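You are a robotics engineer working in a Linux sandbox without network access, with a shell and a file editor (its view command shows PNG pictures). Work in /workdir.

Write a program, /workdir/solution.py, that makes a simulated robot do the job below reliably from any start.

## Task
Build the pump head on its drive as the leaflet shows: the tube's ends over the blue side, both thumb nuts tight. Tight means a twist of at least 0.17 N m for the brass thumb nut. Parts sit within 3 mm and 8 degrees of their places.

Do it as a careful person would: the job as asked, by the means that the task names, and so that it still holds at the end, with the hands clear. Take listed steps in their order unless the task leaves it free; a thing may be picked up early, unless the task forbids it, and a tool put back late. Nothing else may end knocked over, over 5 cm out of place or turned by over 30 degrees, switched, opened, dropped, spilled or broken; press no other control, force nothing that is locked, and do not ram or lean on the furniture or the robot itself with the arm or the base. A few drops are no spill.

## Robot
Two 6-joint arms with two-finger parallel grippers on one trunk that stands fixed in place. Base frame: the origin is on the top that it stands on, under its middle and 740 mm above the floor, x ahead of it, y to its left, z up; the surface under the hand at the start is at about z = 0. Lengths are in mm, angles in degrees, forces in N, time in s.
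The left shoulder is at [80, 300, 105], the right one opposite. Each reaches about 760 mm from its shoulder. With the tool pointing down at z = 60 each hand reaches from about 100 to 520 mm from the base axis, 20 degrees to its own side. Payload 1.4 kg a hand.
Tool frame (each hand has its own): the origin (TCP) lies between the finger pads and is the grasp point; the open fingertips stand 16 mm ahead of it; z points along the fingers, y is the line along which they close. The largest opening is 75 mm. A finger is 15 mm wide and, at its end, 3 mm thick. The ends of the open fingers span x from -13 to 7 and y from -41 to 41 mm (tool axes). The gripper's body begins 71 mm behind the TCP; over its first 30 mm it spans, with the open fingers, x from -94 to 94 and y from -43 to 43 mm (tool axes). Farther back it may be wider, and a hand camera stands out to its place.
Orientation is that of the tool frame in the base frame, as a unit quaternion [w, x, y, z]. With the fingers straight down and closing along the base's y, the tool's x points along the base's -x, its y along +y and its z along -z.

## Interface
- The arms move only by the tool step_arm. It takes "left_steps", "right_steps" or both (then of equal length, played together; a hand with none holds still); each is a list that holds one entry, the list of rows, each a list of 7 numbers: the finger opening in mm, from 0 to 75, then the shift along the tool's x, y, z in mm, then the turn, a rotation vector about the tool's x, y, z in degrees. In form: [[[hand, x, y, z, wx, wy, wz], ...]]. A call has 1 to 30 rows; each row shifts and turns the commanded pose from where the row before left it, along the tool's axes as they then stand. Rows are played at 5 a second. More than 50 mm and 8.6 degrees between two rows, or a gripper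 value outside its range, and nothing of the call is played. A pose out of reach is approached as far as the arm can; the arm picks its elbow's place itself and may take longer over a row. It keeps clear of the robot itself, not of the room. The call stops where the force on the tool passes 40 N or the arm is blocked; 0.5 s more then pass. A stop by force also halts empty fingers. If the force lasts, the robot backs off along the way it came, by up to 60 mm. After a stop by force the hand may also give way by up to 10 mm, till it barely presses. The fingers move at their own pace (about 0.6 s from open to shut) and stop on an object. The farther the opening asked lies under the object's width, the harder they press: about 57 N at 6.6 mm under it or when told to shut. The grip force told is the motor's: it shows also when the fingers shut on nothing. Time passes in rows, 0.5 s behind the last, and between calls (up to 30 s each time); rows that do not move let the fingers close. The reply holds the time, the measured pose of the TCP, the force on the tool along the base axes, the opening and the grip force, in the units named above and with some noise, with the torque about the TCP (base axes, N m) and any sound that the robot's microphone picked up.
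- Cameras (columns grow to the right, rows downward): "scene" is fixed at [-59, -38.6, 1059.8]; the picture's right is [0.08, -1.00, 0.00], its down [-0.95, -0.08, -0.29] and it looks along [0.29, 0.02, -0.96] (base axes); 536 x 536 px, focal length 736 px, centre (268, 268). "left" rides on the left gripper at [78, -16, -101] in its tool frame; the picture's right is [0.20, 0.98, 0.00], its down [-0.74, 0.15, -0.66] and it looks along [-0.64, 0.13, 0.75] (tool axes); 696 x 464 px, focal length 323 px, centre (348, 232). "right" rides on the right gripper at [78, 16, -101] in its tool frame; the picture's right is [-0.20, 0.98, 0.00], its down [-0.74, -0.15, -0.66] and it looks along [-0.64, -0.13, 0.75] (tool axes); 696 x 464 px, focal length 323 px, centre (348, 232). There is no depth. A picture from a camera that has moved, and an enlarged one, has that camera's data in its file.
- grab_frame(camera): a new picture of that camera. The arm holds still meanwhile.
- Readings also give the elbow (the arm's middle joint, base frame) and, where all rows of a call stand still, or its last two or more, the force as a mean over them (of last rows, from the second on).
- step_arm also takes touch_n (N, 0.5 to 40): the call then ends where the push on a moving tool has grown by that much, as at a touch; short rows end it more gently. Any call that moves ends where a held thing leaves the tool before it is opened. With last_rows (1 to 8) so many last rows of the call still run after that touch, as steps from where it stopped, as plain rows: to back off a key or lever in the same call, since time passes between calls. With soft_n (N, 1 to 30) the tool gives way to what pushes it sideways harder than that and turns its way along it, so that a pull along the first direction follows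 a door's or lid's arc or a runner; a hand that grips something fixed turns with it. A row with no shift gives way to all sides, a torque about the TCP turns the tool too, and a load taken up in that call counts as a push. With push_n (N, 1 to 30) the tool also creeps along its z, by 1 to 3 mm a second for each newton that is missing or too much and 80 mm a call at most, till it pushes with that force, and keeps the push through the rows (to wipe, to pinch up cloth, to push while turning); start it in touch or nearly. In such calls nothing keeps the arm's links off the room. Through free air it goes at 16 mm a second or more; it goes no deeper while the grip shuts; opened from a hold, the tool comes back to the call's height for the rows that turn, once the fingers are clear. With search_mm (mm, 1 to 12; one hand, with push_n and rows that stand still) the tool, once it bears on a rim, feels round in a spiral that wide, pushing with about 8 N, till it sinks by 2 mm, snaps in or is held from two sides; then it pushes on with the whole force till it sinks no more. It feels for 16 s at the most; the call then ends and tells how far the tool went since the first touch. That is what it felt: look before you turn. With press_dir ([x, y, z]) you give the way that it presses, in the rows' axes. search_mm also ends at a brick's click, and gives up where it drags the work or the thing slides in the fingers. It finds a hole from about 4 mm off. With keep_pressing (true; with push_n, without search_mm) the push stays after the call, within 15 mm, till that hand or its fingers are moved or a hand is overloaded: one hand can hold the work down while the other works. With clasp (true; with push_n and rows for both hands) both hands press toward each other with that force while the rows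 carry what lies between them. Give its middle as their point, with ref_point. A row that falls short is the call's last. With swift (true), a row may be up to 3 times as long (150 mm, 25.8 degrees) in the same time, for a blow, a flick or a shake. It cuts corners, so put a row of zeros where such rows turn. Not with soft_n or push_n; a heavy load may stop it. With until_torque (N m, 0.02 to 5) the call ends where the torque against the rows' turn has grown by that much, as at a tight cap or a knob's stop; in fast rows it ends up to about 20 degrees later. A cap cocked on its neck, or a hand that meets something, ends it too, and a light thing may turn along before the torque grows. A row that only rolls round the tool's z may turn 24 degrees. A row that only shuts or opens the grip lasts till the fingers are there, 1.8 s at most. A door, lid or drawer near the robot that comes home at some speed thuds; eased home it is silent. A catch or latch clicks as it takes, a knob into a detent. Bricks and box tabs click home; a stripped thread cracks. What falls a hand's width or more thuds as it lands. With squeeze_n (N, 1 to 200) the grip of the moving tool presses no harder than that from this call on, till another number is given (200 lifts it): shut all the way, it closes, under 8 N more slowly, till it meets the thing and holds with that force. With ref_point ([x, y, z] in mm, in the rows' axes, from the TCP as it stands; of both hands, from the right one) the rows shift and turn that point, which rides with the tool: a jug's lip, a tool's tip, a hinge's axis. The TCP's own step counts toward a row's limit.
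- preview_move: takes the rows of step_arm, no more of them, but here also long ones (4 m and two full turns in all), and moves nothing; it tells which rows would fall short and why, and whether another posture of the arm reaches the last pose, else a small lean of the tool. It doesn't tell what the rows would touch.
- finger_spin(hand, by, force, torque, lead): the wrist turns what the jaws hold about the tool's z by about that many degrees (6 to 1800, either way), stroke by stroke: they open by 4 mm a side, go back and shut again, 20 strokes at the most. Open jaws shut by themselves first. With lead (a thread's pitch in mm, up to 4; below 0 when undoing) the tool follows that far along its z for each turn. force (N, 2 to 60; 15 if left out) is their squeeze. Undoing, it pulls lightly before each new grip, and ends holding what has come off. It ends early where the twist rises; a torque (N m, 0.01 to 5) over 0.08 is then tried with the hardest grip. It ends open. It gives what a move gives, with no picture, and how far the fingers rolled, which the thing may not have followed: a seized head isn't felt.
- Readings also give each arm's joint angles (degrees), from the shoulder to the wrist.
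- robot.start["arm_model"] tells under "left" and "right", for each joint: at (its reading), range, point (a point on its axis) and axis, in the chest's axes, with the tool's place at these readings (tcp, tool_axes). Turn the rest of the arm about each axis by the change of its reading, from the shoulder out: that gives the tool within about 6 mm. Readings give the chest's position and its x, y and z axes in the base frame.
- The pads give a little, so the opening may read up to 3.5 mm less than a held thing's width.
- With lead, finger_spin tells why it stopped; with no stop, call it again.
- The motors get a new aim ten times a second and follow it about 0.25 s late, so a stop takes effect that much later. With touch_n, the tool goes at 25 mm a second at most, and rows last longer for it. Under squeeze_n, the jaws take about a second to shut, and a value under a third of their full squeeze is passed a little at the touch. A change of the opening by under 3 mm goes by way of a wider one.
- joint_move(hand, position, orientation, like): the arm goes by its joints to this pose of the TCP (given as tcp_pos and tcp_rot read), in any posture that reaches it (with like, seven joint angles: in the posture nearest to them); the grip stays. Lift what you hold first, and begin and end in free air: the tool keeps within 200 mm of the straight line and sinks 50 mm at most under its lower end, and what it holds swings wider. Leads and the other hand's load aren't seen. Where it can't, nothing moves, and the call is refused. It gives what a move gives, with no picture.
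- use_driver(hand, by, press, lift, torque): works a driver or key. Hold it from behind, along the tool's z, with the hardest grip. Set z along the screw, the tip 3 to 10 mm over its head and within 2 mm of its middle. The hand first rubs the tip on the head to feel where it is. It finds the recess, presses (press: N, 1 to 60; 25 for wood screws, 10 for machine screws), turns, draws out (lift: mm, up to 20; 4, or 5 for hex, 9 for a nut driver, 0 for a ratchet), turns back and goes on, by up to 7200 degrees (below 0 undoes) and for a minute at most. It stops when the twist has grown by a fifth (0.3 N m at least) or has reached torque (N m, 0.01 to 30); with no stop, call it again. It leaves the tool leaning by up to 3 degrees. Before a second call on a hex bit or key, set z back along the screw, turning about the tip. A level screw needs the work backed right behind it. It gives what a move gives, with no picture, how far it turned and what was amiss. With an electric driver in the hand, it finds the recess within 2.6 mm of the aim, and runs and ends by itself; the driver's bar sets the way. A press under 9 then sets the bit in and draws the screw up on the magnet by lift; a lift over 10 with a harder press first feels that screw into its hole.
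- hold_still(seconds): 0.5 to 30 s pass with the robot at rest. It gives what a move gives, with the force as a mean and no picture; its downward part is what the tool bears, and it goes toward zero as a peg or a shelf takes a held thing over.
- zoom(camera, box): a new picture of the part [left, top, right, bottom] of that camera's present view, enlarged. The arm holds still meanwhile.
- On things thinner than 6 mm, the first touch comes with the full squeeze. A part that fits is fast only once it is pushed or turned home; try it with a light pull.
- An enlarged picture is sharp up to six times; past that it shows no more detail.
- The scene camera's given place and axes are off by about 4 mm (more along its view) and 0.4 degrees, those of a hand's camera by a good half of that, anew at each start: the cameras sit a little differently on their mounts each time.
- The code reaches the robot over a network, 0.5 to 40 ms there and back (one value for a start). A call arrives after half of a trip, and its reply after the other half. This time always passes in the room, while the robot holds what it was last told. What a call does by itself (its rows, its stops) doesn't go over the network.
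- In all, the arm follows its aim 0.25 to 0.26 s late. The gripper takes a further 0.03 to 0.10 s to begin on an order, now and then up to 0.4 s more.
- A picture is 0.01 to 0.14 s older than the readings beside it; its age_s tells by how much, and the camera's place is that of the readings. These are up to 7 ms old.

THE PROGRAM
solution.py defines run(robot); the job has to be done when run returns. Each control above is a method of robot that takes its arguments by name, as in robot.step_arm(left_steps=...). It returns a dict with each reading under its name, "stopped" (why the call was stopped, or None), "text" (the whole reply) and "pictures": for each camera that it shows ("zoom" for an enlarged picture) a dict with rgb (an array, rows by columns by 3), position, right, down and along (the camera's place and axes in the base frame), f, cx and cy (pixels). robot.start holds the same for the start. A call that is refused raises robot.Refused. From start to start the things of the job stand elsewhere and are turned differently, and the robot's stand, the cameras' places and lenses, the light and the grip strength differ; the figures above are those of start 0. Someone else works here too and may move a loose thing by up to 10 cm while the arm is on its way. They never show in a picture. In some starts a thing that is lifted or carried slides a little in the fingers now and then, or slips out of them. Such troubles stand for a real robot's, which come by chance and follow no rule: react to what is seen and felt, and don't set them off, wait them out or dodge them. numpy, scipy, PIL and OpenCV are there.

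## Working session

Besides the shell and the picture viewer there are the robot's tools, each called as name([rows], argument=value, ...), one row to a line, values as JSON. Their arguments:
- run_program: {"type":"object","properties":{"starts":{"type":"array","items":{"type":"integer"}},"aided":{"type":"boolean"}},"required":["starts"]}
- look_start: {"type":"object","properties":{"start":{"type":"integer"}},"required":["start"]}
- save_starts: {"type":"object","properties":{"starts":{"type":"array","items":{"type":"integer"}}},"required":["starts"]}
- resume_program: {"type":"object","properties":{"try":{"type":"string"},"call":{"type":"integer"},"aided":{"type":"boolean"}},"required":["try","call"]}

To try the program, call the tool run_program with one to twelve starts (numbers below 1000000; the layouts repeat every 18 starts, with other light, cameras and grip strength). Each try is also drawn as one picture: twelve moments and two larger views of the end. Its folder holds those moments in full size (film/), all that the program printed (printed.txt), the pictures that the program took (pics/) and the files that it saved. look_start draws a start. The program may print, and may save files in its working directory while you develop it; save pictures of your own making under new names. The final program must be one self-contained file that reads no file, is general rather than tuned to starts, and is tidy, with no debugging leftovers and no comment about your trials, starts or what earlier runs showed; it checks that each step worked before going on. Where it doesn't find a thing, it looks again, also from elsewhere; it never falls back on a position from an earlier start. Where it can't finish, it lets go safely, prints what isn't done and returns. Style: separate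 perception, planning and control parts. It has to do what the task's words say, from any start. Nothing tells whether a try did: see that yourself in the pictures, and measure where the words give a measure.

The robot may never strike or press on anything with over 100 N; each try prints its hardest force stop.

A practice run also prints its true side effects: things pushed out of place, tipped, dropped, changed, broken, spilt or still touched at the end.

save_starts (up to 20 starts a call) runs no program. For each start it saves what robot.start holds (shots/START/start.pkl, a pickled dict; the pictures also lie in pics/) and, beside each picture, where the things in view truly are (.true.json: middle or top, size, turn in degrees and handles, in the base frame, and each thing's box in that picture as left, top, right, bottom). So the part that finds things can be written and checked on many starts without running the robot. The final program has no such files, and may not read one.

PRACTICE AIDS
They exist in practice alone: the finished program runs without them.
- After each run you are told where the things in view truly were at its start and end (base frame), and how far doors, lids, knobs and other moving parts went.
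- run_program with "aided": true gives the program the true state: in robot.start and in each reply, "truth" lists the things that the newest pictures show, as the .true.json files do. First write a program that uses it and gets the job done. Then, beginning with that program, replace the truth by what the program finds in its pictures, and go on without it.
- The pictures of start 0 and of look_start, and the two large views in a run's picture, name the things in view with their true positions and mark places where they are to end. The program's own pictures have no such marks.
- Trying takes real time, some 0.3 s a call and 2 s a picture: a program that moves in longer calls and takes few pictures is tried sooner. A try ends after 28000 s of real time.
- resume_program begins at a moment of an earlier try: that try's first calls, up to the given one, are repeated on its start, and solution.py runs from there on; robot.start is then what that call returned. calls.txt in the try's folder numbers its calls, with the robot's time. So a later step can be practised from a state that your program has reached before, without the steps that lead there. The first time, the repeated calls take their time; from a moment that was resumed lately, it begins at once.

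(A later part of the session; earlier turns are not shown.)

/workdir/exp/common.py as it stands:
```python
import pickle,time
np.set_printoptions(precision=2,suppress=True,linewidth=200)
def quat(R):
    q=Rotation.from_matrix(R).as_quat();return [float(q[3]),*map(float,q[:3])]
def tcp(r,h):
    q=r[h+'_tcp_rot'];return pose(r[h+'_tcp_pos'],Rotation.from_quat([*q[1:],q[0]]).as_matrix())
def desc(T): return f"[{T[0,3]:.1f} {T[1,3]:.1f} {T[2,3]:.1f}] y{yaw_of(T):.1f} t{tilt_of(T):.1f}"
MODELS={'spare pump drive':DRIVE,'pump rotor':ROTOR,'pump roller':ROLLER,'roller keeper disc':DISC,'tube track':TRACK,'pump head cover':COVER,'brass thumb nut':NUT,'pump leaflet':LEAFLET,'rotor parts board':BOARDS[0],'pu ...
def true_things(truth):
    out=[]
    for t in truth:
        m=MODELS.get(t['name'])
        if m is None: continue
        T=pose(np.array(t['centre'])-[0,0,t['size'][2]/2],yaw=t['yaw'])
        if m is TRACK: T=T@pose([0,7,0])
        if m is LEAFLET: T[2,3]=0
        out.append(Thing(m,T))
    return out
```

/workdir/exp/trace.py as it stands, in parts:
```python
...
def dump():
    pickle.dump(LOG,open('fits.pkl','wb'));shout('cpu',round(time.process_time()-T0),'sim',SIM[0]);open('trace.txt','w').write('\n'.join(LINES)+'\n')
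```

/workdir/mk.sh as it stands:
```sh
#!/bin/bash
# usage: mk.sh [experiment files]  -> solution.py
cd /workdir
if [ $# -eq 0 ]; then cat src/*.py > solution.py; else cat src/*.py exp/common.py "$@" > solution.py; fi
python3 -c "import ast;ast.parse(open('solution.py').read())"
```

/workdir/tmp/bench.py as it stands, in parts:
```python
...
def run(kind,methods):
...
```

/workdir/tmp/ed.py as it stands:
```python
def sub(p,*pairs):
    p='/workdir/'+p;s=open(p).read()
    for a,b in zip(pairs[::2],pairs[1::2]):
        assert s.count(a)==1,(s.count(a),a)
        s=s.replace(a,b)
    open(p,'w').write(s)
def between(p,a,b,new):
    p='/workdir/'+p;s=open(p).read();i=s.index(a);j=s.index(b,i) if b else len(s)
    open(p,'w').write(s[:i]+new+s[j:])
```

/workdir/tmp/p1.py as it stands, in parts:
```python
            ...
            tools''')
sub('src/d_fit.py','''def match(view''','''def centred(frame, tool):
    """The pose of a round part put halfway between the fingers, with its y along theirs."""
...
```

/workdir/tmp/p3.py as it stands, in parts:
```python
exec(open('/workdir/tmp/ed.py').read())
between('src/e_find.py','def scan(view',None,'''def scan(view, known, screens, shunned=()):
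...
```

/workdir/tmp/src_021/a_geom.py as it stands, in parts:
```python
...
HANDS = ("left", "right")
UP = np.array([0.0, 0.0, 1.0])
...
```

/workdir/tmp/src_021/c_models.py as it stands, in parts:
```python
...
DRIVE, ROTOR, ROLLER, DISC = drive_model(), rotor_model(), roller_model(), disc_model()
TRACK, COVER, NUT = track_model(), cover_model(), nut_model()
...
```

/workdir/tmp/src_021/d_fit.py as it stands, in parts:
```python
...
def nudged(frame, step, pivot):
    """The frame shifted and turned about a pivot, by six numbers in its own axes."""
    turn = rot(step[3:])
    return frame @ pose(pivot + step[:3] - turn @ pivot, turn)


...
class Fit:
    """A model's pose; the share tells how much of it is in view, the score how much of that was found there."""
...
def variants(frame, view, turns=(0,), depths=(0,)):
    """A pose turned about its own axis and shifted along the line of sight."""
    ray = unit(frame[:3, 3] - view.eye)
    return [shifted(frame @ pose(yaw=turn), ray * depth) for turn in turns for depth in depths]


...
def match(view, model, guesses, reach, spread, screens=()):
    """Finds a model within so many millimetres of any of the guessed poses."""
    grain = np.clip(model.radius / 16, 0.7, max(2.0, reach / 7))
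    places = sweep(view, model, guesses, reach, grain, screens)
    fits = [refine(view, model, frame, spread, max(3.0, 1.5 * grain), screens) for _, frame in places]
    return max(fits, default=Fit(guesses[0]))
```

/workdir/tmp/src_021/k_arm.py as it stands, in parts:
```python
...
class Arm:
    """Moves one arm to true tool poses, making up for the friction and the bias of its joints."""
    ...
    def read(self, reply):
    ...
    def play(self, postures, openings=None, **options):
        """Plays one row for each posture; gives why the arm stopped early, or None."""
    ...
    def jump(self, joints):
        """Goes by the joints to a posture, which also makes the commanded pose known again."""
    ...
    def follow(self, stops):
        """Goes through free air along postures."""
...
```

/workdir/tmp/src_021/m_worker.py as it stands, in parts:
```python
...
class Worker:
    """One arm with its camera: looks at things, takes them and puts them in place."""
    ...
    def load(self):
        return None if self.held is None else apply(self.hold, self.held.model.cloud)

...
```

```bash
cd /workdir && cat tmp/o1.txt tmp/o2.txt
```

```text
drive old 3/37 bad, 0.48s t6:48:0.57/0.90 37:37:0.47/0.96 47:144:0.66/0.94
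drive h20 0/37 bad, 0.93s
drive h40 0/37 bad, 1.04s
drive h20n 0/37 bad, 0.99s
track old 5/28 bad, 0.93s t0:488:0.46/0.79 t6:580:0.39/0.81 40:281:0.18/0.75 49:420:0.23/0.75 49:476:0.27/0.76
track h20 0/28 bad, 6.26s
track h40 0/28 bad, 7.29s
```

```bash
cd /workdir && export OMP_NUM_THREADS=1 OPENBLAS_NUM_THREADS=1 && kill -- -$(cat /tmp/bash_jobs.1000/5e56a01ae5f9/pid); python3 - <<'E'
exec(open('tmp/ed.py').read())
sub('src/d_fit.py','''    return max(fits, default=Fit(guesses[0]))
''','''    return max(fits, default=Fit(guesses[0]))


def hunt(view, model, guesses, reach, spread, screens, rounds=8):
    """Matches a model, and while the fit is poor, again from poses scattered round that fit or round the guesses."""
    best, dice, pivot = match(view, model, guesses, reach, spread, screens), np.random.default_rng(0), UP * model.height * 0.6
    for count in range(rounds):
        if best.score > 0.82 - 0.03 * count:
            break
        afresh = count % 2
        centres = dice.choice(guesses if afresh else [best.frame], 20)
        scattered = [nudged(centre, dice.normal(size=6) * spread * 0.7, pivot) for centre in centres]
        best = max(best, match(view, model, scattered, reach if afresh else min(reach, 20), spread, screens))
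    return best
''')
E
cat > tmp/b2.py <<'E'
exec(open('/workdir/tmp/bench.py').read())
SP=[10,10,10,8,8,10]
def G(v,m,g):
    turns={ROTOR: range(0, 120, 12), DISC: range(0, 120, 15), NUT: (0, 9), ROLLER: (0,)}.get(m, (-6, 0, 6))
    return variants(g,v,turns,(-12,-4,4,12))
for kind in sys.argv[1:]:
  if kind in('drive','trackd'):
    run(kind[:5],dict(hunt=lambda v,m,g,sc:hunt(v,m,variants(g,v,(-4,0,4),(-14,-7,0,7,14)),35,[10,10,10,5,5,5],sc)))
  else: run(kind,dict(old=lambda v,m,g,sc:match(v,m,G(v,m,g),32,SP,sc),hunt=lambda v,m,g,sc:hunt(v,m,G(v,m,g),32,SP,sc)))
E
(timeout 550 python3 tmp/b2.py rotor roller disc nut cover > tmp/o1.txt 2>&1 & timeout 550 python3 tmp/b2.py drive trackd > tmp/o2.txt 2>&1; wait); cat tmp/o1.txt tmp/o2.txt
```

```text
rotor old 7/38 bad, 0.35s 39:18:0.65/0.95 39:35:0.62/0.95 41:43:0.77/0.84 45:26:0.62/0.92 48:747:0.81/0.94 48:747:0.72/0.94 48:747:0.79/0.94
rotor hunt 0/38 bad, 0.40s
roller old 0/70 bad, 0.30s
roller hunt 2/70 bad, 0.43s t0:124:0.76/0.88 t0:124:0.74/0.88
disc old 0/20 bad, 0.23s
disc hunt 0/20 bad, 0.25s
nut old 1/44 bad, 0.21s 45:294:0.79/0.87
nut hunt 0/44 bad, 0.22s
cover old 0/20 bad, 0.12s
cover hunt 0/20 bad, 0.16s
drive hunt 0/37 bad, 0.34s
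track hunt 0/28 bad, 1.53sbash: kill: (-5871) - No such process
```

```bash
cd /workdir && for s in 020_start0 020_start6 021_start40 021_start45 021_start47 021_start49 021_start50 021_start46 021_start43 021_start38; do echo "== $s"; grep -B7 "SETBACK" runs/$s/trace.txt | grep -v "choose\|travel\|see_drive" | grep -A0 -B4 "SETBACK" | grep -v "^--" | cut -c1-150 | grep -B3 -E "not in the hand|not where|sit right|stopped|free way|tight|stud|grasped|out of reach" | grep -v "^--" | head -${N:-26}; grep -h "thud\|left the tool" runs/$s/trace.txt | grep -o "^ *[0-9]* \|left the tool\|[^']*thud[^']*" | tr '\n' ' '; echo; done
```

```text
== 020_start0

== 020_start6

== 021_start40

== 021_start45

== 021_start47

== 021_start49
  74    96s     l settle -> miss [1.84 0.67 5.05] rot [-0.37 -0.6  -0.3 ]
  75    96s       refine roller s0.80 v1.0 pic75 moved [ 1.2 -0.5 -0.4 -0.2  0.5  0. ]
  76    98s     l settle -> miss [ 0.16  0.1  -0.52] rot [-0.06 -0.16  0.17]
  77    98s     >> step_arm ['time: 98.4', "left hand out of reach, approached as far as the arm can: row 1 (row 1: the arm would meet the robot's bod
  80   102s     SETBACK in see_held the roller is not in the hand as it should be
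 124   153s       match roller s0.57 v1.0 pic124 moved [ 13.7 -10.4 -13.3   0.8   2.6   0. ]
 125   153s       refine roller s0.23 v1.0 pic125 moved [-1.1  0.2 -2.1 -1.8 15.9  0.1]
 125   153s       match roller s0.32 v1.0 pic125 moved [-5.8 -0.1 -3.3 -5.6 18.5  0.2]
 125   153s     SETBACK in see_loose the roller is not where it was
 291   336s       match cover s0.13 v0.9 pic291 moved [  2.  -21.1  43.1  -3.6  -5.6   9.3]
 292   336s       refine cover s0.06 v0.9 pic292 moved [-1.4  0.6  0.4 -0.5 -1.  -0.6]
 292   336s       match cover s0.15 v0.8 pic292 moved [-0.4 -2.8  0.3 -0.4  0.6  2.5]
 292   336s     SETBACK in see_loose the cover is not where it was
 449   504s     >> step_arm ['time: 504.0', "left hand out of reach, approached as far as the arm can: row 1 (row 1: the arm would meet the robot's bo
 450   505s     >> step_arm ['time: 504.8', "left hand out of reach, approached as far as the arm can: row 1 (row 1: the arm would meet the robot's bo
 450   505s     l settle -> miss [ 0.02 -1.65  1.71] rot [ 0.03 -0.07 -0.13]
 451   506s     >> step_arm ['time: 505.5', "left hand out of reach, approached as far as the arm can: row 1 (row 1: the arm would meet the robot's bo
 454   508s     SETBACK in see_held the nut is not in the hand as it should be

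== 021_start50
 100   138s    plan -> (left roller[82.1 159.5 -0.1] y-0.0 t1.0 seat[-16.  -9.   8.]) cpu 42
 101   140s   l pick (roller[82.1 159.5 -0.1] y-0.0 t1.0 seat[-16.  -9.   8.])
 102   144s     >> step_arm ['time: 144.1', "left hand out of reach, approached as far as the arm can: row 16 (row 16: the arm would meet the robot's 
 103   144s     SETBACK in jump the left arm cannot go there: it found no way there; nothing moved
 108   150s    plan -> (left roller[82.1 159.5 -0.1] y-0.0 t1.0 seat[-16.  -9.   8.]) cpu 43
 108   150s   l pick (roller[82.1 159.5 -0.1] y-0.0 t1.0 seat[-16.  -9.   8.])
 109   151s     >> step_arm ['time: 151.2', "left hand out of reach, approached as far as the arm can: row 2 (row 2: the arm would meet the robot's bo
 110   151s     SETBACK in jump the left arm cannot go there: it found no way there; nothing moved
 115   157s    plan -> (left roller[82.1 159.5 -0.1] y-0.0 t1.0 seat[-16.  -9.   8.]) cpu 43
 115   157s   l pick (roller[82.1 159.5 -0.1] y-0.0 t1.0 seat[-16.  -9.   8.])
 116   159s     >> step_arm ['time: 158.6', "left hand out of reach, approached as far as the arm can: row 3 (row 3: the arm would meet the robot's bo
 117   159s     REFUSED joint_move it found no way there; nothing moved
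 117   159s     SETBACK in jump the left arm cannot go there: it found no way there; nothing moved
 131   172s     >> step_arm ['time: 171.8', "left hand out of reach, approached as far as the arm can: row 1 (row 1: the arm would meet the robot's bo
 132   172s     >> step_arm ['time: 172.5', "left hand out of reach, approached as far as the arm can: row 1 (row 1: the arm would meet the robot's bo
 132   172s     l settle -> miss [ 0.65 -2.87 10.28] rot [-1.53 -0.07 -0.22]
 133   173s     >> step_arm ['time: 173.2', "left hand out of reach, approached as far as the arm can: row 1 (row 1: the arm would meet the robot's bo
 136   176s     SETBACK in see_held the roller is not in the hand as it should be
 217   275s     r settle -> miss [1.41 0.43 3.15] rot [ 0.5  -0.13 -0.04]
 218   275s       refine roller s0.85 v1.0 pic218 moved [ 0.1 -2.3 -0.1  0.5  0.3  0. ]
 221   280s     r settle -> miss [ 0.54 -0.04 -0.59] rot [-0.06  0.01 -0.15]
 222   282s     >> step_arm ['time: 281.5', "right hand out of reach, approached as far as the arm can: row 2 (row 2: the arm would meet the robot's b
 225   284s     SETBACK in see_held the roller is not in the hand as it should be
 242   304s       match roller s0.00 v0.0 pic242 moved [-13.5   1.2   8.5   0.    0.    0. ]
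 243   304s       refine roller s0.00 v0.0 pic243 moved [-0. -0.  0.  0.  0.  0.]
 243   304s       match roller s0.00 v0.0 pic243 moved [-4.2  0.4  2.7  0.   0.   0. ]

== 021_start46
 790   971s       refine nut s0.18 v1.0 pic790 moved [ 0.   0.2  0.4 -1.7  0.9  3.1]
 790   971s       match nut s0.91 v1.0 pic790 moved [ 0.1  2.1 -5.7 -2.6 -1.1 -7.9]
 790   971s     l see_mounted -> nut[-51.6 -4.0 99.6] y-172.9 t2.9
 790   971s     SETBACK in tighten a nut is not on its stud

== 021_start43

== 021_start38
  31    45s       refine drive s0.97 v0.6 pic31 moved [0.1 0.  0.1 0.  0.  0. ]
  31    45s   l pick (rotor[174.1 387.1 -5.3] y85.6 t2.8 seat[ 0.  0. 58.])
  32    51s     >> step_arm ['time: 51.0', "left hand out of reach, approached as far as the arm can: row 24 (row 24: the arm would meet the robot's b
```

```bash
cd /workdir && cat > exp/band.py <<'E'
def run(robot):
    arms={h:Arm(robot,h) for h in HANDS};out=[]
    for a in arms.values(): a.jump(Worker.PARKED)
    S=Arm.SIDES
    for hand,P in (('left',np.array([25,22,62,82,90,20.])),('right',np.array([20,-8,98,83,90,-30.]))):
        a=arms[hand];a.follow([P])
        def go(tag,rows):
            a.play(rows);out.append((hand,tag,a.aim-P,a.joints-P,a.reply[hand+'_wrist_force']))
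        for rep in range(2):
            for s in (1,-1):
                go(f'fast{s}',[P-s*S*1.5,P-s*S*3,P-s*S*3,P-s*S*1.5,P,P])
        for s in (1,-1):
            go(f'slow{s}',[P-s*S*1.5,P-s*S*3]+[P-s*S*x for x in np.arange(3,-.1,-.3)]+[P])
        for rep in range(3):
            go('dither',[P+S*x for x in (2,2,-1.7,-1.7,1.4,1.4,-1.15,-1.15,.9,.9,-.7,-.7,.5,.5,-.3,-.3,0,0)] if rep!=1 else [P-S*x for x in (2,2,-1.7,-1.7,1.4,1.4,-1.15,-1.15,.9,.9,-.7,-.7,.5,.5,-.3,-.3,0,0)])
        go('fast1',[P-S*1.5,P-S*3,P-S*3,P-S*1.5,P,P])
        for x in np.arange(1,11)*.15: go('creep',[P+S*x]*2)
        for x in 1.5-np.arange(1,13)*.3: go('back',[P+S*x]*2)
        a.follow([Worker.PARKED])
    pickle.dump(out,open('band.pkl','wb'))
E
./mk.sh exp/band.py
```

```text
(no output)
```

run_program(starts=[46,48,6,49,43])

```text
start 46: the program ran to its end; ended at 108 s after 70 calls; force stops 0; side effects: none; picture: runs/023_start46/film.png
truly, at the start (base frame, mm): spare pump drive middle [439.0, 74.0, 53.0], turned -91.0 degrees; pump rotor middle [325.0, 339.0, 27.0], turned -143.0 degrees; pump roller middle [262.0, 98.0, 8.0], turned -161.0 degrees; pump roller middle [73.0, 85.0, 8.0], turned -42.0 degrees; pump roller middle [362.0, -69.0, 8.0], turned -8.0 degrees; roller keeper disc middle [352.0, 226.0, 18.0], turned -109.0 degrees; tube track middle [120.0, -87.0, 17.0], turned 83.0 degrees; pump head cover middle [190.0, -395.0, 12.0], turned 178.0 degrees; brass thumb nut middle [308.0, -141.0, 14.0], turned 167.0 degrees; brass thumb nut middle [233.0, 2.0, 8.0], turned 0.0 degrees; rotor parts board middle [319.0, 273.0, 8.0], turned -89.0 degrees; pump housing board middle [335.0, -233.0, 8.0], turned -90.0 degrees; white spill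 cloth middle [339.0, 508.0, 18.0], its own corners [[412.0, 527.0, 3.0], [294.0, 467.0, 3.0], [215.0, 573.0, 3.0], [455.0, 571.0, 3.0]], 45% lying open; yellow spill cloth middle [526.0, 484.0, 21.0], its own corners [[548.0, 519.0, 3.0], [513.0, 588.0, 14.0], [442.0, 454.0, 3.0], [577.0, 362.0, 3.0]], 36% lying open; pump leaflet middle [622.0, 26.0, 133.0], turned -91.0 degrees
truly, at the end (base frame, mm): spare pump drive middle [439.0, 74.0, 53.0], turned -91.0 degrees; pump rotor middle [325.0, 339.0, 27.0], turned -143.0 degrees; pump roller middle [262.0, 98.0, 8.0], turned -161.0 degrees; pump roller middle [73.0, 85.0, 8.0], turned -42.0 degrees; pump roller middle [362.0, -69.0, 8.0], turned -8.0 degrees; roller keeper disc middle [352.0, 226.0, 18.0], turned -109.0 degrees; tube track middle [120.0, -87.0, 17.0], turned 83.0 degrees; brass thumb nut middle [308.0, -141.0, 14.0], turned 167.0 degrees; brass thumb nut middle [233.0, 2.0, 8.0], turned 0.0 degrees; rotor parts board middle [319.0, 273.0, 8.0], turned -89.0 degrees; pump housing board middle [335.0, -233.0, 8.0], turned -90.0 degrees; white spill cloth middle [339.0, 508.0, 18.0], its own corners [[412.0, 527.0, 3.0], [294.0, 467.0, 3.0], [215.0, 573.0, 3.0], [455.0, 571.0, 3.0]], 45% lying open; yellow spill cloth middle [526.0, 484.0, 21.0], its own corners [[548.0, 519.0, 3.0], [513.0, 588.0, 14.0], [442.0, 454.0, 3.0], [577.0, 362.0, 3.0]], 36% lying open

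start 48: the program ran to its end; ended at 110 s after 70 calls; force stops 0; side effects: none; picture: runs/023_start48/film.png
truly, at the start (base frame, mm): spare pump drive middle [391.0, 39.0, 53.0], turned 23.0 degrees; pump rotor middle [314.0, 424.0, 20.0], turned 96.0 degrees; pump roller middle [406.0, 184.0, 8.0], turned 101.0 degrees; pump roller middle [135.0, 207.0, 8.0], turned -8.0 degrees; pump roller middle [180.0, 147.0, 8.0], turned -111.0 degrees; roller keeper disc middle [367.0, 269.0, 18.0], turned -110.0 degrees; tube track middle [194.0, -212.0, 22.0], turned 177.0 degrees; pump head cover middle [182.0, 45.0, 12.0], turned 104.0 degrees; brass thumb nut middle [264.0, 158.0, 8.0], turned -67.0 degrees; brass thumb nut middle [204.0, -352.0, 8.0], turned 54.0 degrees; rotor parts board middle [335.0, 317.0, 8.0], turned -90.0 degrees; pump housing board middle [319.0, -191.0, 8.0], turned -94.0 degrees; white spill cloth middle [339.0, 558.0, 18.0], its own corners [[412.0, 577.0, 3.0], [294.0, 517.0, 3.0], [215.0, 623.0, 3.0], [455.0, 621.0, 3.0]], 45% lying open; yellow spill cloth middle [526.0, 534.0, 21.0], its own corners [[548.0, 569.0, 3.0], [513.0, 638.0, 14.0], [442.0, 504.0, 3.0], [577.0, 412.0, 3.0]], 36% lying open; pump leaflet middle [624.0, 97.0, 133.0], turned -91.0 degrees
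truly, at the end (base frame, mm): spare pump drive middle [391.0, 39.0, 53.0], turned 23.0 degrees; pump rotor middle [314.0, 424.0, 20.0], turned 96.0 degrees; pump roller middle [406.0, 184.0, 8.0], turned 101.0 degrees; pump roller middle [135.0, 207.0, 8.0], turned -8.0 degrees; pump roller middle [180.0, 147.0, 8.0], turned -111.0 degrees; roller keeper disc middle [367.0, 269.0, 18.0], turned -110.0 degrees; tube track middle [194.0, -212.0, 22.0], turned 177.0 degrees; pump head cover middle [182.0, 45.0, 12.0], turned 104.0 degrees; brass thumb nut middle [264.0, 158.0, 8.0], turned -67.0 degrees; brass thumb nut middle [204.0, -352.0, 8.0], turned 54.0 degrees; rotor parts board middle [335.0, 317.0, 8.0], turned -90.0 degrees; pump housing board middle [319.0, -191.0, 8.0], turned -94.0 degrees; white spill cloth middle [339.0, 558.0, 18.0], its own corners [[412.0, 577.0, 3.0], [294.0, 517.0, 3.0], [215.0, 623.0, 3.0], [455.0, 621.0, 3.0]], 45% lying open; yellow spill cloth middle [526.0, 534.0, 21.0], its own corners [[548.0, 569.0, 3.0], [513.0, 638.0, 14.0], [442.0, 504.0, 3.0], [577.0, 412.0, 3.0]], 36% lying open

start 6: the program ran to its end; ended at 110 s after 70 calls; force stops 0; side effects: none; picture: runs/023_start6/film.png
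truly, at the start (base frame, mm): spare pump drive middle [169.0, 106.0, 53.0], turned -172.0 degrees; pump rotor middle [474.0, 327.0, 16.0], turned -71.0 degrees; pump roller middle [205.0, 213.0, 8.0], turned 141.0 degrees; pump roller middle [450.0, 250.0, 8.0], turned -178.0 degrees; pump roller middle [443.0, 99.0, 8.0], turned 34.0 degrees; roller keeper disc middle [351.0, 281.0, 18.0], turned -117.0 degrees; tube track middle [299.0, -230.0, 23.0], turned 175.0 degrees; pump head cover middle [211.0, -355.0, 12.0], turned -159.0 degrees; brass thumb nut middle [333.0, 172.0, 8.0], turned 130.0 degrees; brass thumb nut middle [364.0, 70.0, 8.0], turned -145.0 degrees; rotor parts board middle [325.0, 332.0, 8.0], turned -97.0 degrees; pump housing board middle [323.0, -196.0, 8.0], turned -93.0 degrees; white spill cloth middle [339.0, 558.0, 18.0], its own corners [[412.0, 577.0, 3.0], [294.0, 517.0, 3.0], [215.0, 623.0, 3.0], [455.0, 621.0, 3.0]], 45% lying open; yellow spill cloth middle [526.0, 534.0, 21.0], its own corners [[548.0, 569.0, 3.0], [513.0, 638.0, 14.0], [442.0, 504.0, 3.0], [577.0, 412.0, 3.0]], 36% lying open; pump leaflet middle [619.0, 97.0, 133.0], turned -89.0 degrees
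truly, at the end (base frame, mm): spare pump drive middle [169.0, 106.0, 53.0], turned -172.0 degrees; pump rotor middle [474.0, 327.0, 16.0], turned -71.0 degrees; pump roller middle [205.0, 213.0, 8.0], turned 141.0 degrees; pump roller middle [450.0, 250.0, 8.0], turned -178.0 degrees; pump roller middle [443.0, 99.0, 8.0], turned 34.0 degrees; roller keeper disc middle [351.0, 281.0, 18.0], turned -117.0 degrees; tube track middle [299.0, -230.0, 23.0], turned 175.0 degrees; pump head cover middle [211.0, -355.0, 12.0], turned -159.0 degrees; brass thumb nut middle [333.0, 172.0, 8.0], turned 130.0 degrees; brass thumb nut middle [364.0, 70.0, 8.0], turned -145.0 degrees; rotor parts board middle [325.0, 332.0, 8.0], turned -97.0 degrees; pump housing board middle [323.0, -196.0, 8.0], turned -93.0 degrees; white spill cloth middle [339.0, 558.0, 18.0], its own corners [[412.0, 577.0, 3.0], [294.0, 517.0, 3.0], [215.0, 623.0, 3.0], [455.0, 621.0, 3.0]], 45% lying open; yellow spill cloth middle [526.0, 534.0, 21.0], its own corners [[548.0, 569.0, 3.0], [513.0, 638.0, 14.0], [442.0, 504.0, 3.0], [577.0, 412.0, 3.0]], 36% lying open

start 49: the program ran to its end; ended at 108 s after 70 calls; force stops 0; side effects: none; picture: runs/023_start49/film.png
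truly, at the start (base frame, mm): spare pump drive middle [325.0, 136.0, 53.0], turned -161.0 degrees; pump rotor middle [178.0, 220.0, 16.0], turned -60.0 degrees; pump roller middle [451.0, 265.0, 8.0], turned 172.0 degrees; pump roller middle [379.0, 278.0, 8.0], turned 92.0 degrees; pump roller middle [209.0, 358.0, 8.0], turned 151.0 degrees; roller keeper disc middle [367.0, 369.0, 18.0], turned -110.0 degrees; tube track middle [177.0, -60.0, 21.0], turned -115.0 degrees; pump head cover middle [400.0, -107.0, 28.0], turned 162.0 degrees; brass thumb nut middle [459.0, 70.0, 8.0], turned -130.0 degrees; brass thumb nut middle [126.0, 145.0, 8.0], turned 36.0 degrees; rotor parts board middle [335.0, 417.0, 8.0], turned -90.0 degrees; pump leaflet middle [620.0, 195.0, 133.0], turned -93.0 degrees; pump housing board middle [318.0, -76.0, 8.0], turned -94.0 degrees; yellow spill cloth middle [526.0, 634.0, 21.0], its own corners [[548.0, 669.0, 3.0], [513.0, 738.0, 14.0], [442.0, 604.0, 3.0], [577.0, 512.0, 3.0]], 36% lying open; white spill cloth middle [339.0, 658.0, 18.0], its own corners [[412.0, 677.0, 3.0], [294.0, 617.0, 3.0], [215.0, 723.0, 3.0], [455.0, 721.0, 3.0]], 45% lying open
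truly, at the end (base frame, mm): spare pump drive middle [325.0, 136.0, 53.0], turned -161.0 degrees; pump rotor middle [178.0, 220.0, 16.0], turned -60.0 degrees; pump roller middle [451.0, 265.0, 8.0], turned 172.0 degrees; pump roller middle [379.0, 278.0, 8.0], turned 92.0 degrees; pump roller middle [209.0, 358.0, 8.0], turned 151.0 degrees; roller keeper disc middle [367.0, 369.0, 18.0], turned -110.0 degrees; tube track middle [177.0, -60.0, 21.0], turned -115.0 degrees; pump head cover middle [400.0, -107.0, 28.0], turned 162.0 degrees; brass thumb nut middle [459.0, 70.0, 8.0], turned -130.0 degrees; brass thumb nut middle [126.0, 145.0, 8.0], turned 36.0 degrees; rotor parts board middle [335.0, 417.0, 8.0], turned -90.0 degrees; pump housing board middle [318.0, -76.0, 8.0], turned -94.0 degrees; white spill cloth middle [339.0, 658.0, 18.0], its own corners [[412.0, 677.0, 3.0], [294.0, 617.0, 3.0], [215.0, 723.0, 3.0], [455.0, 721.0, 3.0]], 45% lying open; pump leaflet middle [620.0, 195.0, 133.0], turned -93.0 degrees

start 43: the program ran to its end; ended at 109 s after 70 calls; force stops 0; side effects: none; picture: runs/023_start43/film.png
truly, at the start (base frame, mm): spare pump drive middle [333.0, 182.0, 53.0], turned -123.0 degrees; pump rotor middle [180.0, 198.0, 16.0], turned -174.0 degrees; pump roller middle [460.0, 205.0, 8.0], turned 6.0 degrees; pump roller middle [154.0, 374.0, 8.0], turned -63.0 degrees; pump roller middle [174.0, 451.0, 8.0], turned 144.0 degrees; roller keeper disc middle [367.0, 369.0, 18.0], turned -110.0 degrees; tube track middle [285.0, -217.0, 17.0], turned -125.0 degrees; pump head cover middle [476.0, -129.0, 21.0], turned -14.0 degrees; brass thumb nut middle [442.0, 1.0, 14.0], turned 86.0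 degrees; brass thumb nut middle [138.0, -109.0, 8.0], turned -19.0 degrees; rotor parts board middle [335.0, 417.0, 8.0], turned -90.0 degrees; pump leaflet middle [624.0, 166.0, 133.0], turned -92.0 degrees; pump housing board middle [336.0, -65.0, 8.0], turned -104.0 degrees; yellow spill cloth middle [526.0, 634.0, 21.0], its own corners [[548.0, 669.0, 3.0], [513.0, 738.0, 14.0], [442.0, 604.0, 3.0], [577.0, 512.0, 3.0]], 36% lying open; white spill cloth middle [339.0, 658.0, 18.0], its own corners [[412.0, 677.0, 3.0], [294.0, 617.0, 3.0], [215.0, 723.0, 3.0], [455.0, 721.0, 3.0]], 45% lying open
truly, at the end (base frame, mm): spare pump drive middle [333.0, 182.0, 53.0], turned -123.0 degrees; pump rotor middle [180.0, 198.0, 16.0], turned -174.0 degrees; pump roller middle [460.0, 205.0, 8.0], turned 6.0 degrees; pump roller middle [154.0, 374.0, 8.0], turned -63.0 degrees; pump roller middle [174.0, 451.0, 8.0], turned 144.0 degrees; roller keeper disc middle [367.0, 369.0, 18.0], turned -110.0 degrees; tube track middle [285.0, -217.0, 17.0], turned -125.0 degrees; pump head cover middle [476.0, -129.0, 21.0], turned -14.0 degrees; brass thumb nut middle [442.0, 1.0, 14.0], turned 86.0 degrees; brass thumb nut middle [138.0, -109.0, 8.0], turned -19.0 degrees; rotor parts board middle [335.0, 417.0, 8.0], turned -90.0 degrees; pump housing board middle [336.0, -65.0, 8.0], turned -104.0 degrees; white spill cloth middle [339.0, 658.0, 18.0], its own corners [[412.0, 677.0, 3.0], [294.0, 617.0, 3.0], [215.0, 723.0, 3.0], [455.0, 721.0, 3.0]], 45% lying open; pump leaflet middle [624.0, 166.0, 133.0], turned -92.0 degrees
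```

```bash
cd /workdir && python3 - <<'E'
import pickle,numpy as np
np.set_printoptions(precision=2,suppress=True,linewidth=200,formatter={'float':lambda x:f'{x:5.2f}'})
for s in (46,48,6,49,43):
    o=pickle.load(open(f'runs/023_start{s}/band.pkl','rb'))
    for h in ('left','right'):
        g=lambda t:np.array([a-q for hh,tt,a,q,f in o if hh==h and tt==t])
        p,m=g('fast1'),g('fast-1')
        print(s,h[0],'half',(p.mean(0)-m.mean(0))/2,'mid',(p.mean(0)+m.mean(0))/2,'sd',p.std(0),'slow half',(g('slow1')-g('slow-1'))[0]/2,'dither sd',g('dither').std(0)[1:4])
for s in (46,48):
  o=pickle.load(open(f'runs/023_start{s}/band.pkl','rb'))
  for h,t,a,q,f in o:
    if h=='left' and t in('creep','back','dither'): print(s,t,f'{a[0]:5.2f}',q,f)
E
```

```text
46 l half [ 0.23  0.76  0.53 -0.43  0.34  0.34] mid [ 0.02 -0.29  0.05 -0.11 -0.06 -0.04] sd [ 0.15  0.36  0.90  0.50  0.14  0.23] slow half [ 0.32  0.99 -0.16 -0.00  0.43  0.39] dither sd [ 0.45  0.45  0.28]
46 r half [ 0.19  0.26  0.57 -0.45  0.34  0.36] mid [-0.06  0.00  0.14 -0.18 -0.10 -0.13] sd [ 0.14  0.14  0.18  0.12  0.04  0.28] slow half [ 0.24  0.54  0.43 -0.42  0.43  0.29] dither sd [ 0.10  0.35  0.18]
48 l half [ 0.19  0.75  0.26 -0.13  0.40  0.50] mid [ 0.13 -0.22 -0.05 -0.05  0.07  0.08] sd [ 0.08  0.23  0.12  0.08  0.04  0.01] slow half [ 0.27  0.83  0.36 -0.21  0.50  0.51] dither sd [ 0.09  0.39  0.08]
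48 r half [ 0.35  0.40  0.55 -0.43  0.50  0.32] mid [ 0.04 -0.00  0.02 -0.07  0.05 -0.02] sd [ 0.14  0.24  0.24  0.12  0.13  0.18] slow half [ 0.37  0.51  0.49 -0.30  0.64  0.54] dither sd [ 0.09  0.16  0.20]
6 l half [ 0.18  0.75  0.44 -0.29  0.46  0.34] mid [-0.01 -0.21  0.02 -0.11 -0.06 -0.06] sd [ 0.04  0.16  0.32  0.22  0.12  0.07] slow half [ 0.24  1.00  0.27 -0.09  0.55  0.59] dither sd [ 0.08  0.19  0.14]
6 r half [ 0.23  0.40  0.53 -0.40  0.41  0.37] mid [-0.01 -0.04 -0.02 -0.06  0.01 -0.06] sd [ 0.14  0.11  0.17  0.10  0.08  0.12] slow half [ 0.11  0.63  0.26 -0.39  0.24  0.35] dither sd [ 0.10  0.03  0.07]
49 l half [ 0.14  0.82  0.62 -0.45  0.36  0.45] mid [ 0.01  0.02 -0.21  0.04 -0.00 -0.03] sd [ 0.08  0.33  0.49  0.37  0.15  0.11] slow half [ 0.35  0.73  0.27 -0.24  0.72  0.50] dither sd [ 0.18  0.25  0.21]
49 r half [ 0.27  0.44  0.48 -0.30  0.36  0.41] mid [ 0.19  0.02 -0.06  0.02  0.04  0.23] sd [ 0.11  0.05  0.03  0.09  0.09  0.05] slow half [ 0.34  0.51  0.50 -0.40  0.33  0.47] dither sd [ 0.08  0.23  0.06]
43 l half [ 0.27  0.65  0.48 -0.38  0.37  0.35] mid [ 0.02 -0.07 -0.06 -0.01 -0.03  0.05] sd [ 0.02  0.18  0.14  0.17  0.08  0.16] slow half [ 0.29  0.89  0.43 -0.37  0.44  0.42] dither sd [ 0.04  0.08  0.09]
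43 r half [ 0.19  0.57  0.39 -0.40  0.41  0.26] mid [-0.06 -0.05  0.07 -0.09 -0.04 -0.10] sd [ 0.11  0.04  0.12  0.13  0.12  0.11] slow half [ 0.22  0.59  0.34 -0.29  0.50  0.39] dither sd [ 0.06  0.09  0.03]
46 dither  0.00 [-0.10  0.74 -0.31  0.28  0.01 -0.07] [2.2, -1.7, 1.2]
46 dither  0.00 [ 0.10 -0.35  0.75 -0.35 -0.03  0.14] [-0.4, -0.4, 0.4]
46 dither  0.00 [-0.11  0.02 -0.03  0.20 -0.03 -0.08] [-2.8, 0.3, -0.4]
46 creep  0.15 [-0.10 -0.28 -0.79  0.50 -0.08 -0.06] [-0.2, 0.7, 1.5]
46 creep  0.30 [-0.09 -0.11 -0.19  0.08 -0.10 -0.04] [0.0, 0.5, 1.5]
46 creep  0.45 [ 0.15  0.15  0.26 -0.06  0.09  0.06] [-1.4, 0.5, -1.0]
46 creep  0.60 [ 0.19  0.28  0.15 -0.08  0.08 -0.01] [-0.6, 0.7, 0.3]
46 creep  0.75 [ 0.23  0.38  0.29 -0.32  0.09  0.03] [0.3, -0.3, 0.6]
46 creep  0.90 [ 0.43  0.55  0.58 -0.59  0.34  0.54] [-0.7, 1.4, 0.0]
46 creep  1.05 [ 0.62  0.46  0.73 -0.65  0.39  0.72] [-0.9, 0.2, 0.7]
46 creep  1.20 [ 0.63  0.52  0.70 -0.67  0.39  0.74] [-0.1, 0.5, 0.7]
46 creep  1.35 [ 1.09  0.41  1.11 -1.00  0.95  0.67] [-0.1, 0.2, 0.3]
46 creep  1.50 [ 1.15  0.86  1.00 -0.89  1.17  0.94] [0.1, 0.1, 1.2]
46 back  1.20 [ 1.07  0.95  1.02 -0.94  1.27  0.97] [0.7, 0.0, 0.2]
46 back  0.90 [ 0.94  0.95  1.02 -0.94  1.24  0.84] [-0.6, 0.8, -0.7]
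46 back  0.60 [ 0.65  0.80  0.54 -0.55  0.68  0.84] [-0.6, 0.7, -1.8]
46 back  0.30 [ 0.58  0.88 -0.03 -0.06  0.66  0.77] [-2.0, -0.2, -0.7]
46 back  0.00 [ 0.25  0.82 -0.17  0.08  0.45  0.23] [-0.5, 0.0, -1.5]
46 back -0.30 [ 0.09  0.75 -0.41  0.35  0.32  0.20] [-1.1, 0.8, -1.1]
46 back -0.60 [-0.41  0.59 -0.80  0.55  0.02  0.08] [0.2, -0.8, -1.0]
46 back -0.90 [-0.67  0.54 -1.62  1.35 -0.28 -0.37] [0.5, -1.0, -0.3]
46 back -1.20 [-1.07  0.15 -1.75  1.55 -0.89 -0.92] [-0.1, 0.0, -0.3]
46 back -1.50 [-1.21 -0.81 -1.87  1.80 -0.87 -1.30] [2.2, -1.2, 1.1]
46 back -1.80 [-1.35 -0.84 -1.83  1.89 -0.94 -1.32] [-0.2, -0.9, -1.0]
46 back -2.10 [-1.87 -1.16 -1.79  1.91 -1.47 -1.88] [0.3, 0.0, -1.2]
48 dither  0.00 [-0.12 -0.18  0.64 -0.05 -0.13 -0.19] [0.1, -1.1, -2.2]
48 dither  0.00 [ 0.08  0.02 -0.29 -0.05 -0.04 -0.12] [-0.6, -0.1, 0.0]
48 dither  0.00 [-0.20  0.02  0.02  0.12 -0.12  0.08] [-0.6, 0.0, 0.4]
48 creep  0.15 [-0.20 -0.52  0.33 -0.15 -0.49 -0.45] [-0.8, 0.9, 0.1]
48 creep  0.30 [ 0.04 -0.43  0.28 -0.11 -0.19 -0.02] [-0.6, 0.9, 0.9]
48 creep  0.45 [ 0.04 -0.41  0.34 -0.34 -0.25 -0.01] [0.2, 0.4, 1.1]
48 creep  0.60 [ 0.38  0.37  0.36 -0.19  0.32  0.38] [-0.5, -0.9, 0.4]
48 creep  0.75 [ 0.39  0.43  0.33 -0.22  0.32  0.39] [-0.2, 0.7, 0.5]
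48 creep  0.90 [ 0.59  0.50  0.61 -0.57  0.37  0.58] [-0.5, 1.0, 0.2]
48 creep  1.05 [ 0.61  0.48  0.65 -0.69  0.42  0.60] [0.1, 0.6, 0.0]
48 creep  1.20 [ 0.82  0.49  1.16 -1.20  0.45  0.69] [0.7, 0.4, 0.9]
48 creep  1.35 [ 0.99  1.08  1.24 -0.97  0.86  0.93] [-2.2, 0.7, -0.7]
48 creep  1.50 [ 1.17  1.26  1.08 -0.88  0.87  1.23] [-0.2, 0.9, 0.4]
48 back  1.20 [ 1.20  1.14  0.90 -0.78  0.95  1.14] [1.1, -0.4, 0.2]
48 back  0.90 [ 0.94  1.16  0.81 -0.76  0.82  1.12] [1.1, -1.0, 0.2]
48 back  0.60 [ 0.86  1.26  0.63 -0.59  0.75  1.05] [-0.1, 0.3, -0.5]
48 back  0.30 [ 0.50  1.00  0.60 -0.38  0.44  0.49] [1.3, -0.8, 0.9]
48 back  0.00 [ 0.33  1.04  0.28  0.14  0.44  0.55] [-0.6, -0.9, -1.3]
48 back -0.30 [-0.10  0.74 -0.08  0.29  0.29 -0.10] [-0.1, -1.3, -1.7]
48 back -0.60 [-0.45  0.12 -0.77  0.96 -0.16 -0.51] [3.2, -1.5, 1.5]
48 back -0.90 [-0.59  0.04 -0.74  1.16 -0.12 -0.54] [-0.5, -0.5, -2.2]
48 back -1.20 [-0.97 -0.23 -1.12  1.28 -0.60 -0.75] [-1.5, -0.2, -2.5]
48 back -1.50 [-1.31 -0.28 -2.08  1.97 -1.20 -1.25] [-1.5, -0.5, -1.8]
48 back -1.80 [-1.62 -0.92 -2.04  1.92 -1.39 -1.53] [-1.6, -0.1, -2.9]
48 back -2.10 [-1.72 -0.87 -2.33  2.41 -1.40 -1.74] [-0.2, 0.2, -1.2]
```

```bash
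cd /workdir; wc -l src/*.py; cat mk.sh
```

```text
  142 src/a_geom.py
  168 src/b_shapes.py
  169 src/c_models.py
  243 src/d_fit.py
  162 src/e_find.py
   88 src/f_camera.py
  119 src/g_space.py
  242 src/h_plan.py
  156 src/k_arm.py
  374 src/m_worker.py
  190 src/z_job.py
 2053 total
#!/bin/bash
# usage: mk.sh [experiment files]  -> solution.py
cd /workdir
if [ $# -eq 0 ]; then cat src/*.py > solution.py; else cat src/*.py exp/common.py "$@" > solution.py; fi
python3 -c "import ast;ast.parse(open('solution.py').read())"
```

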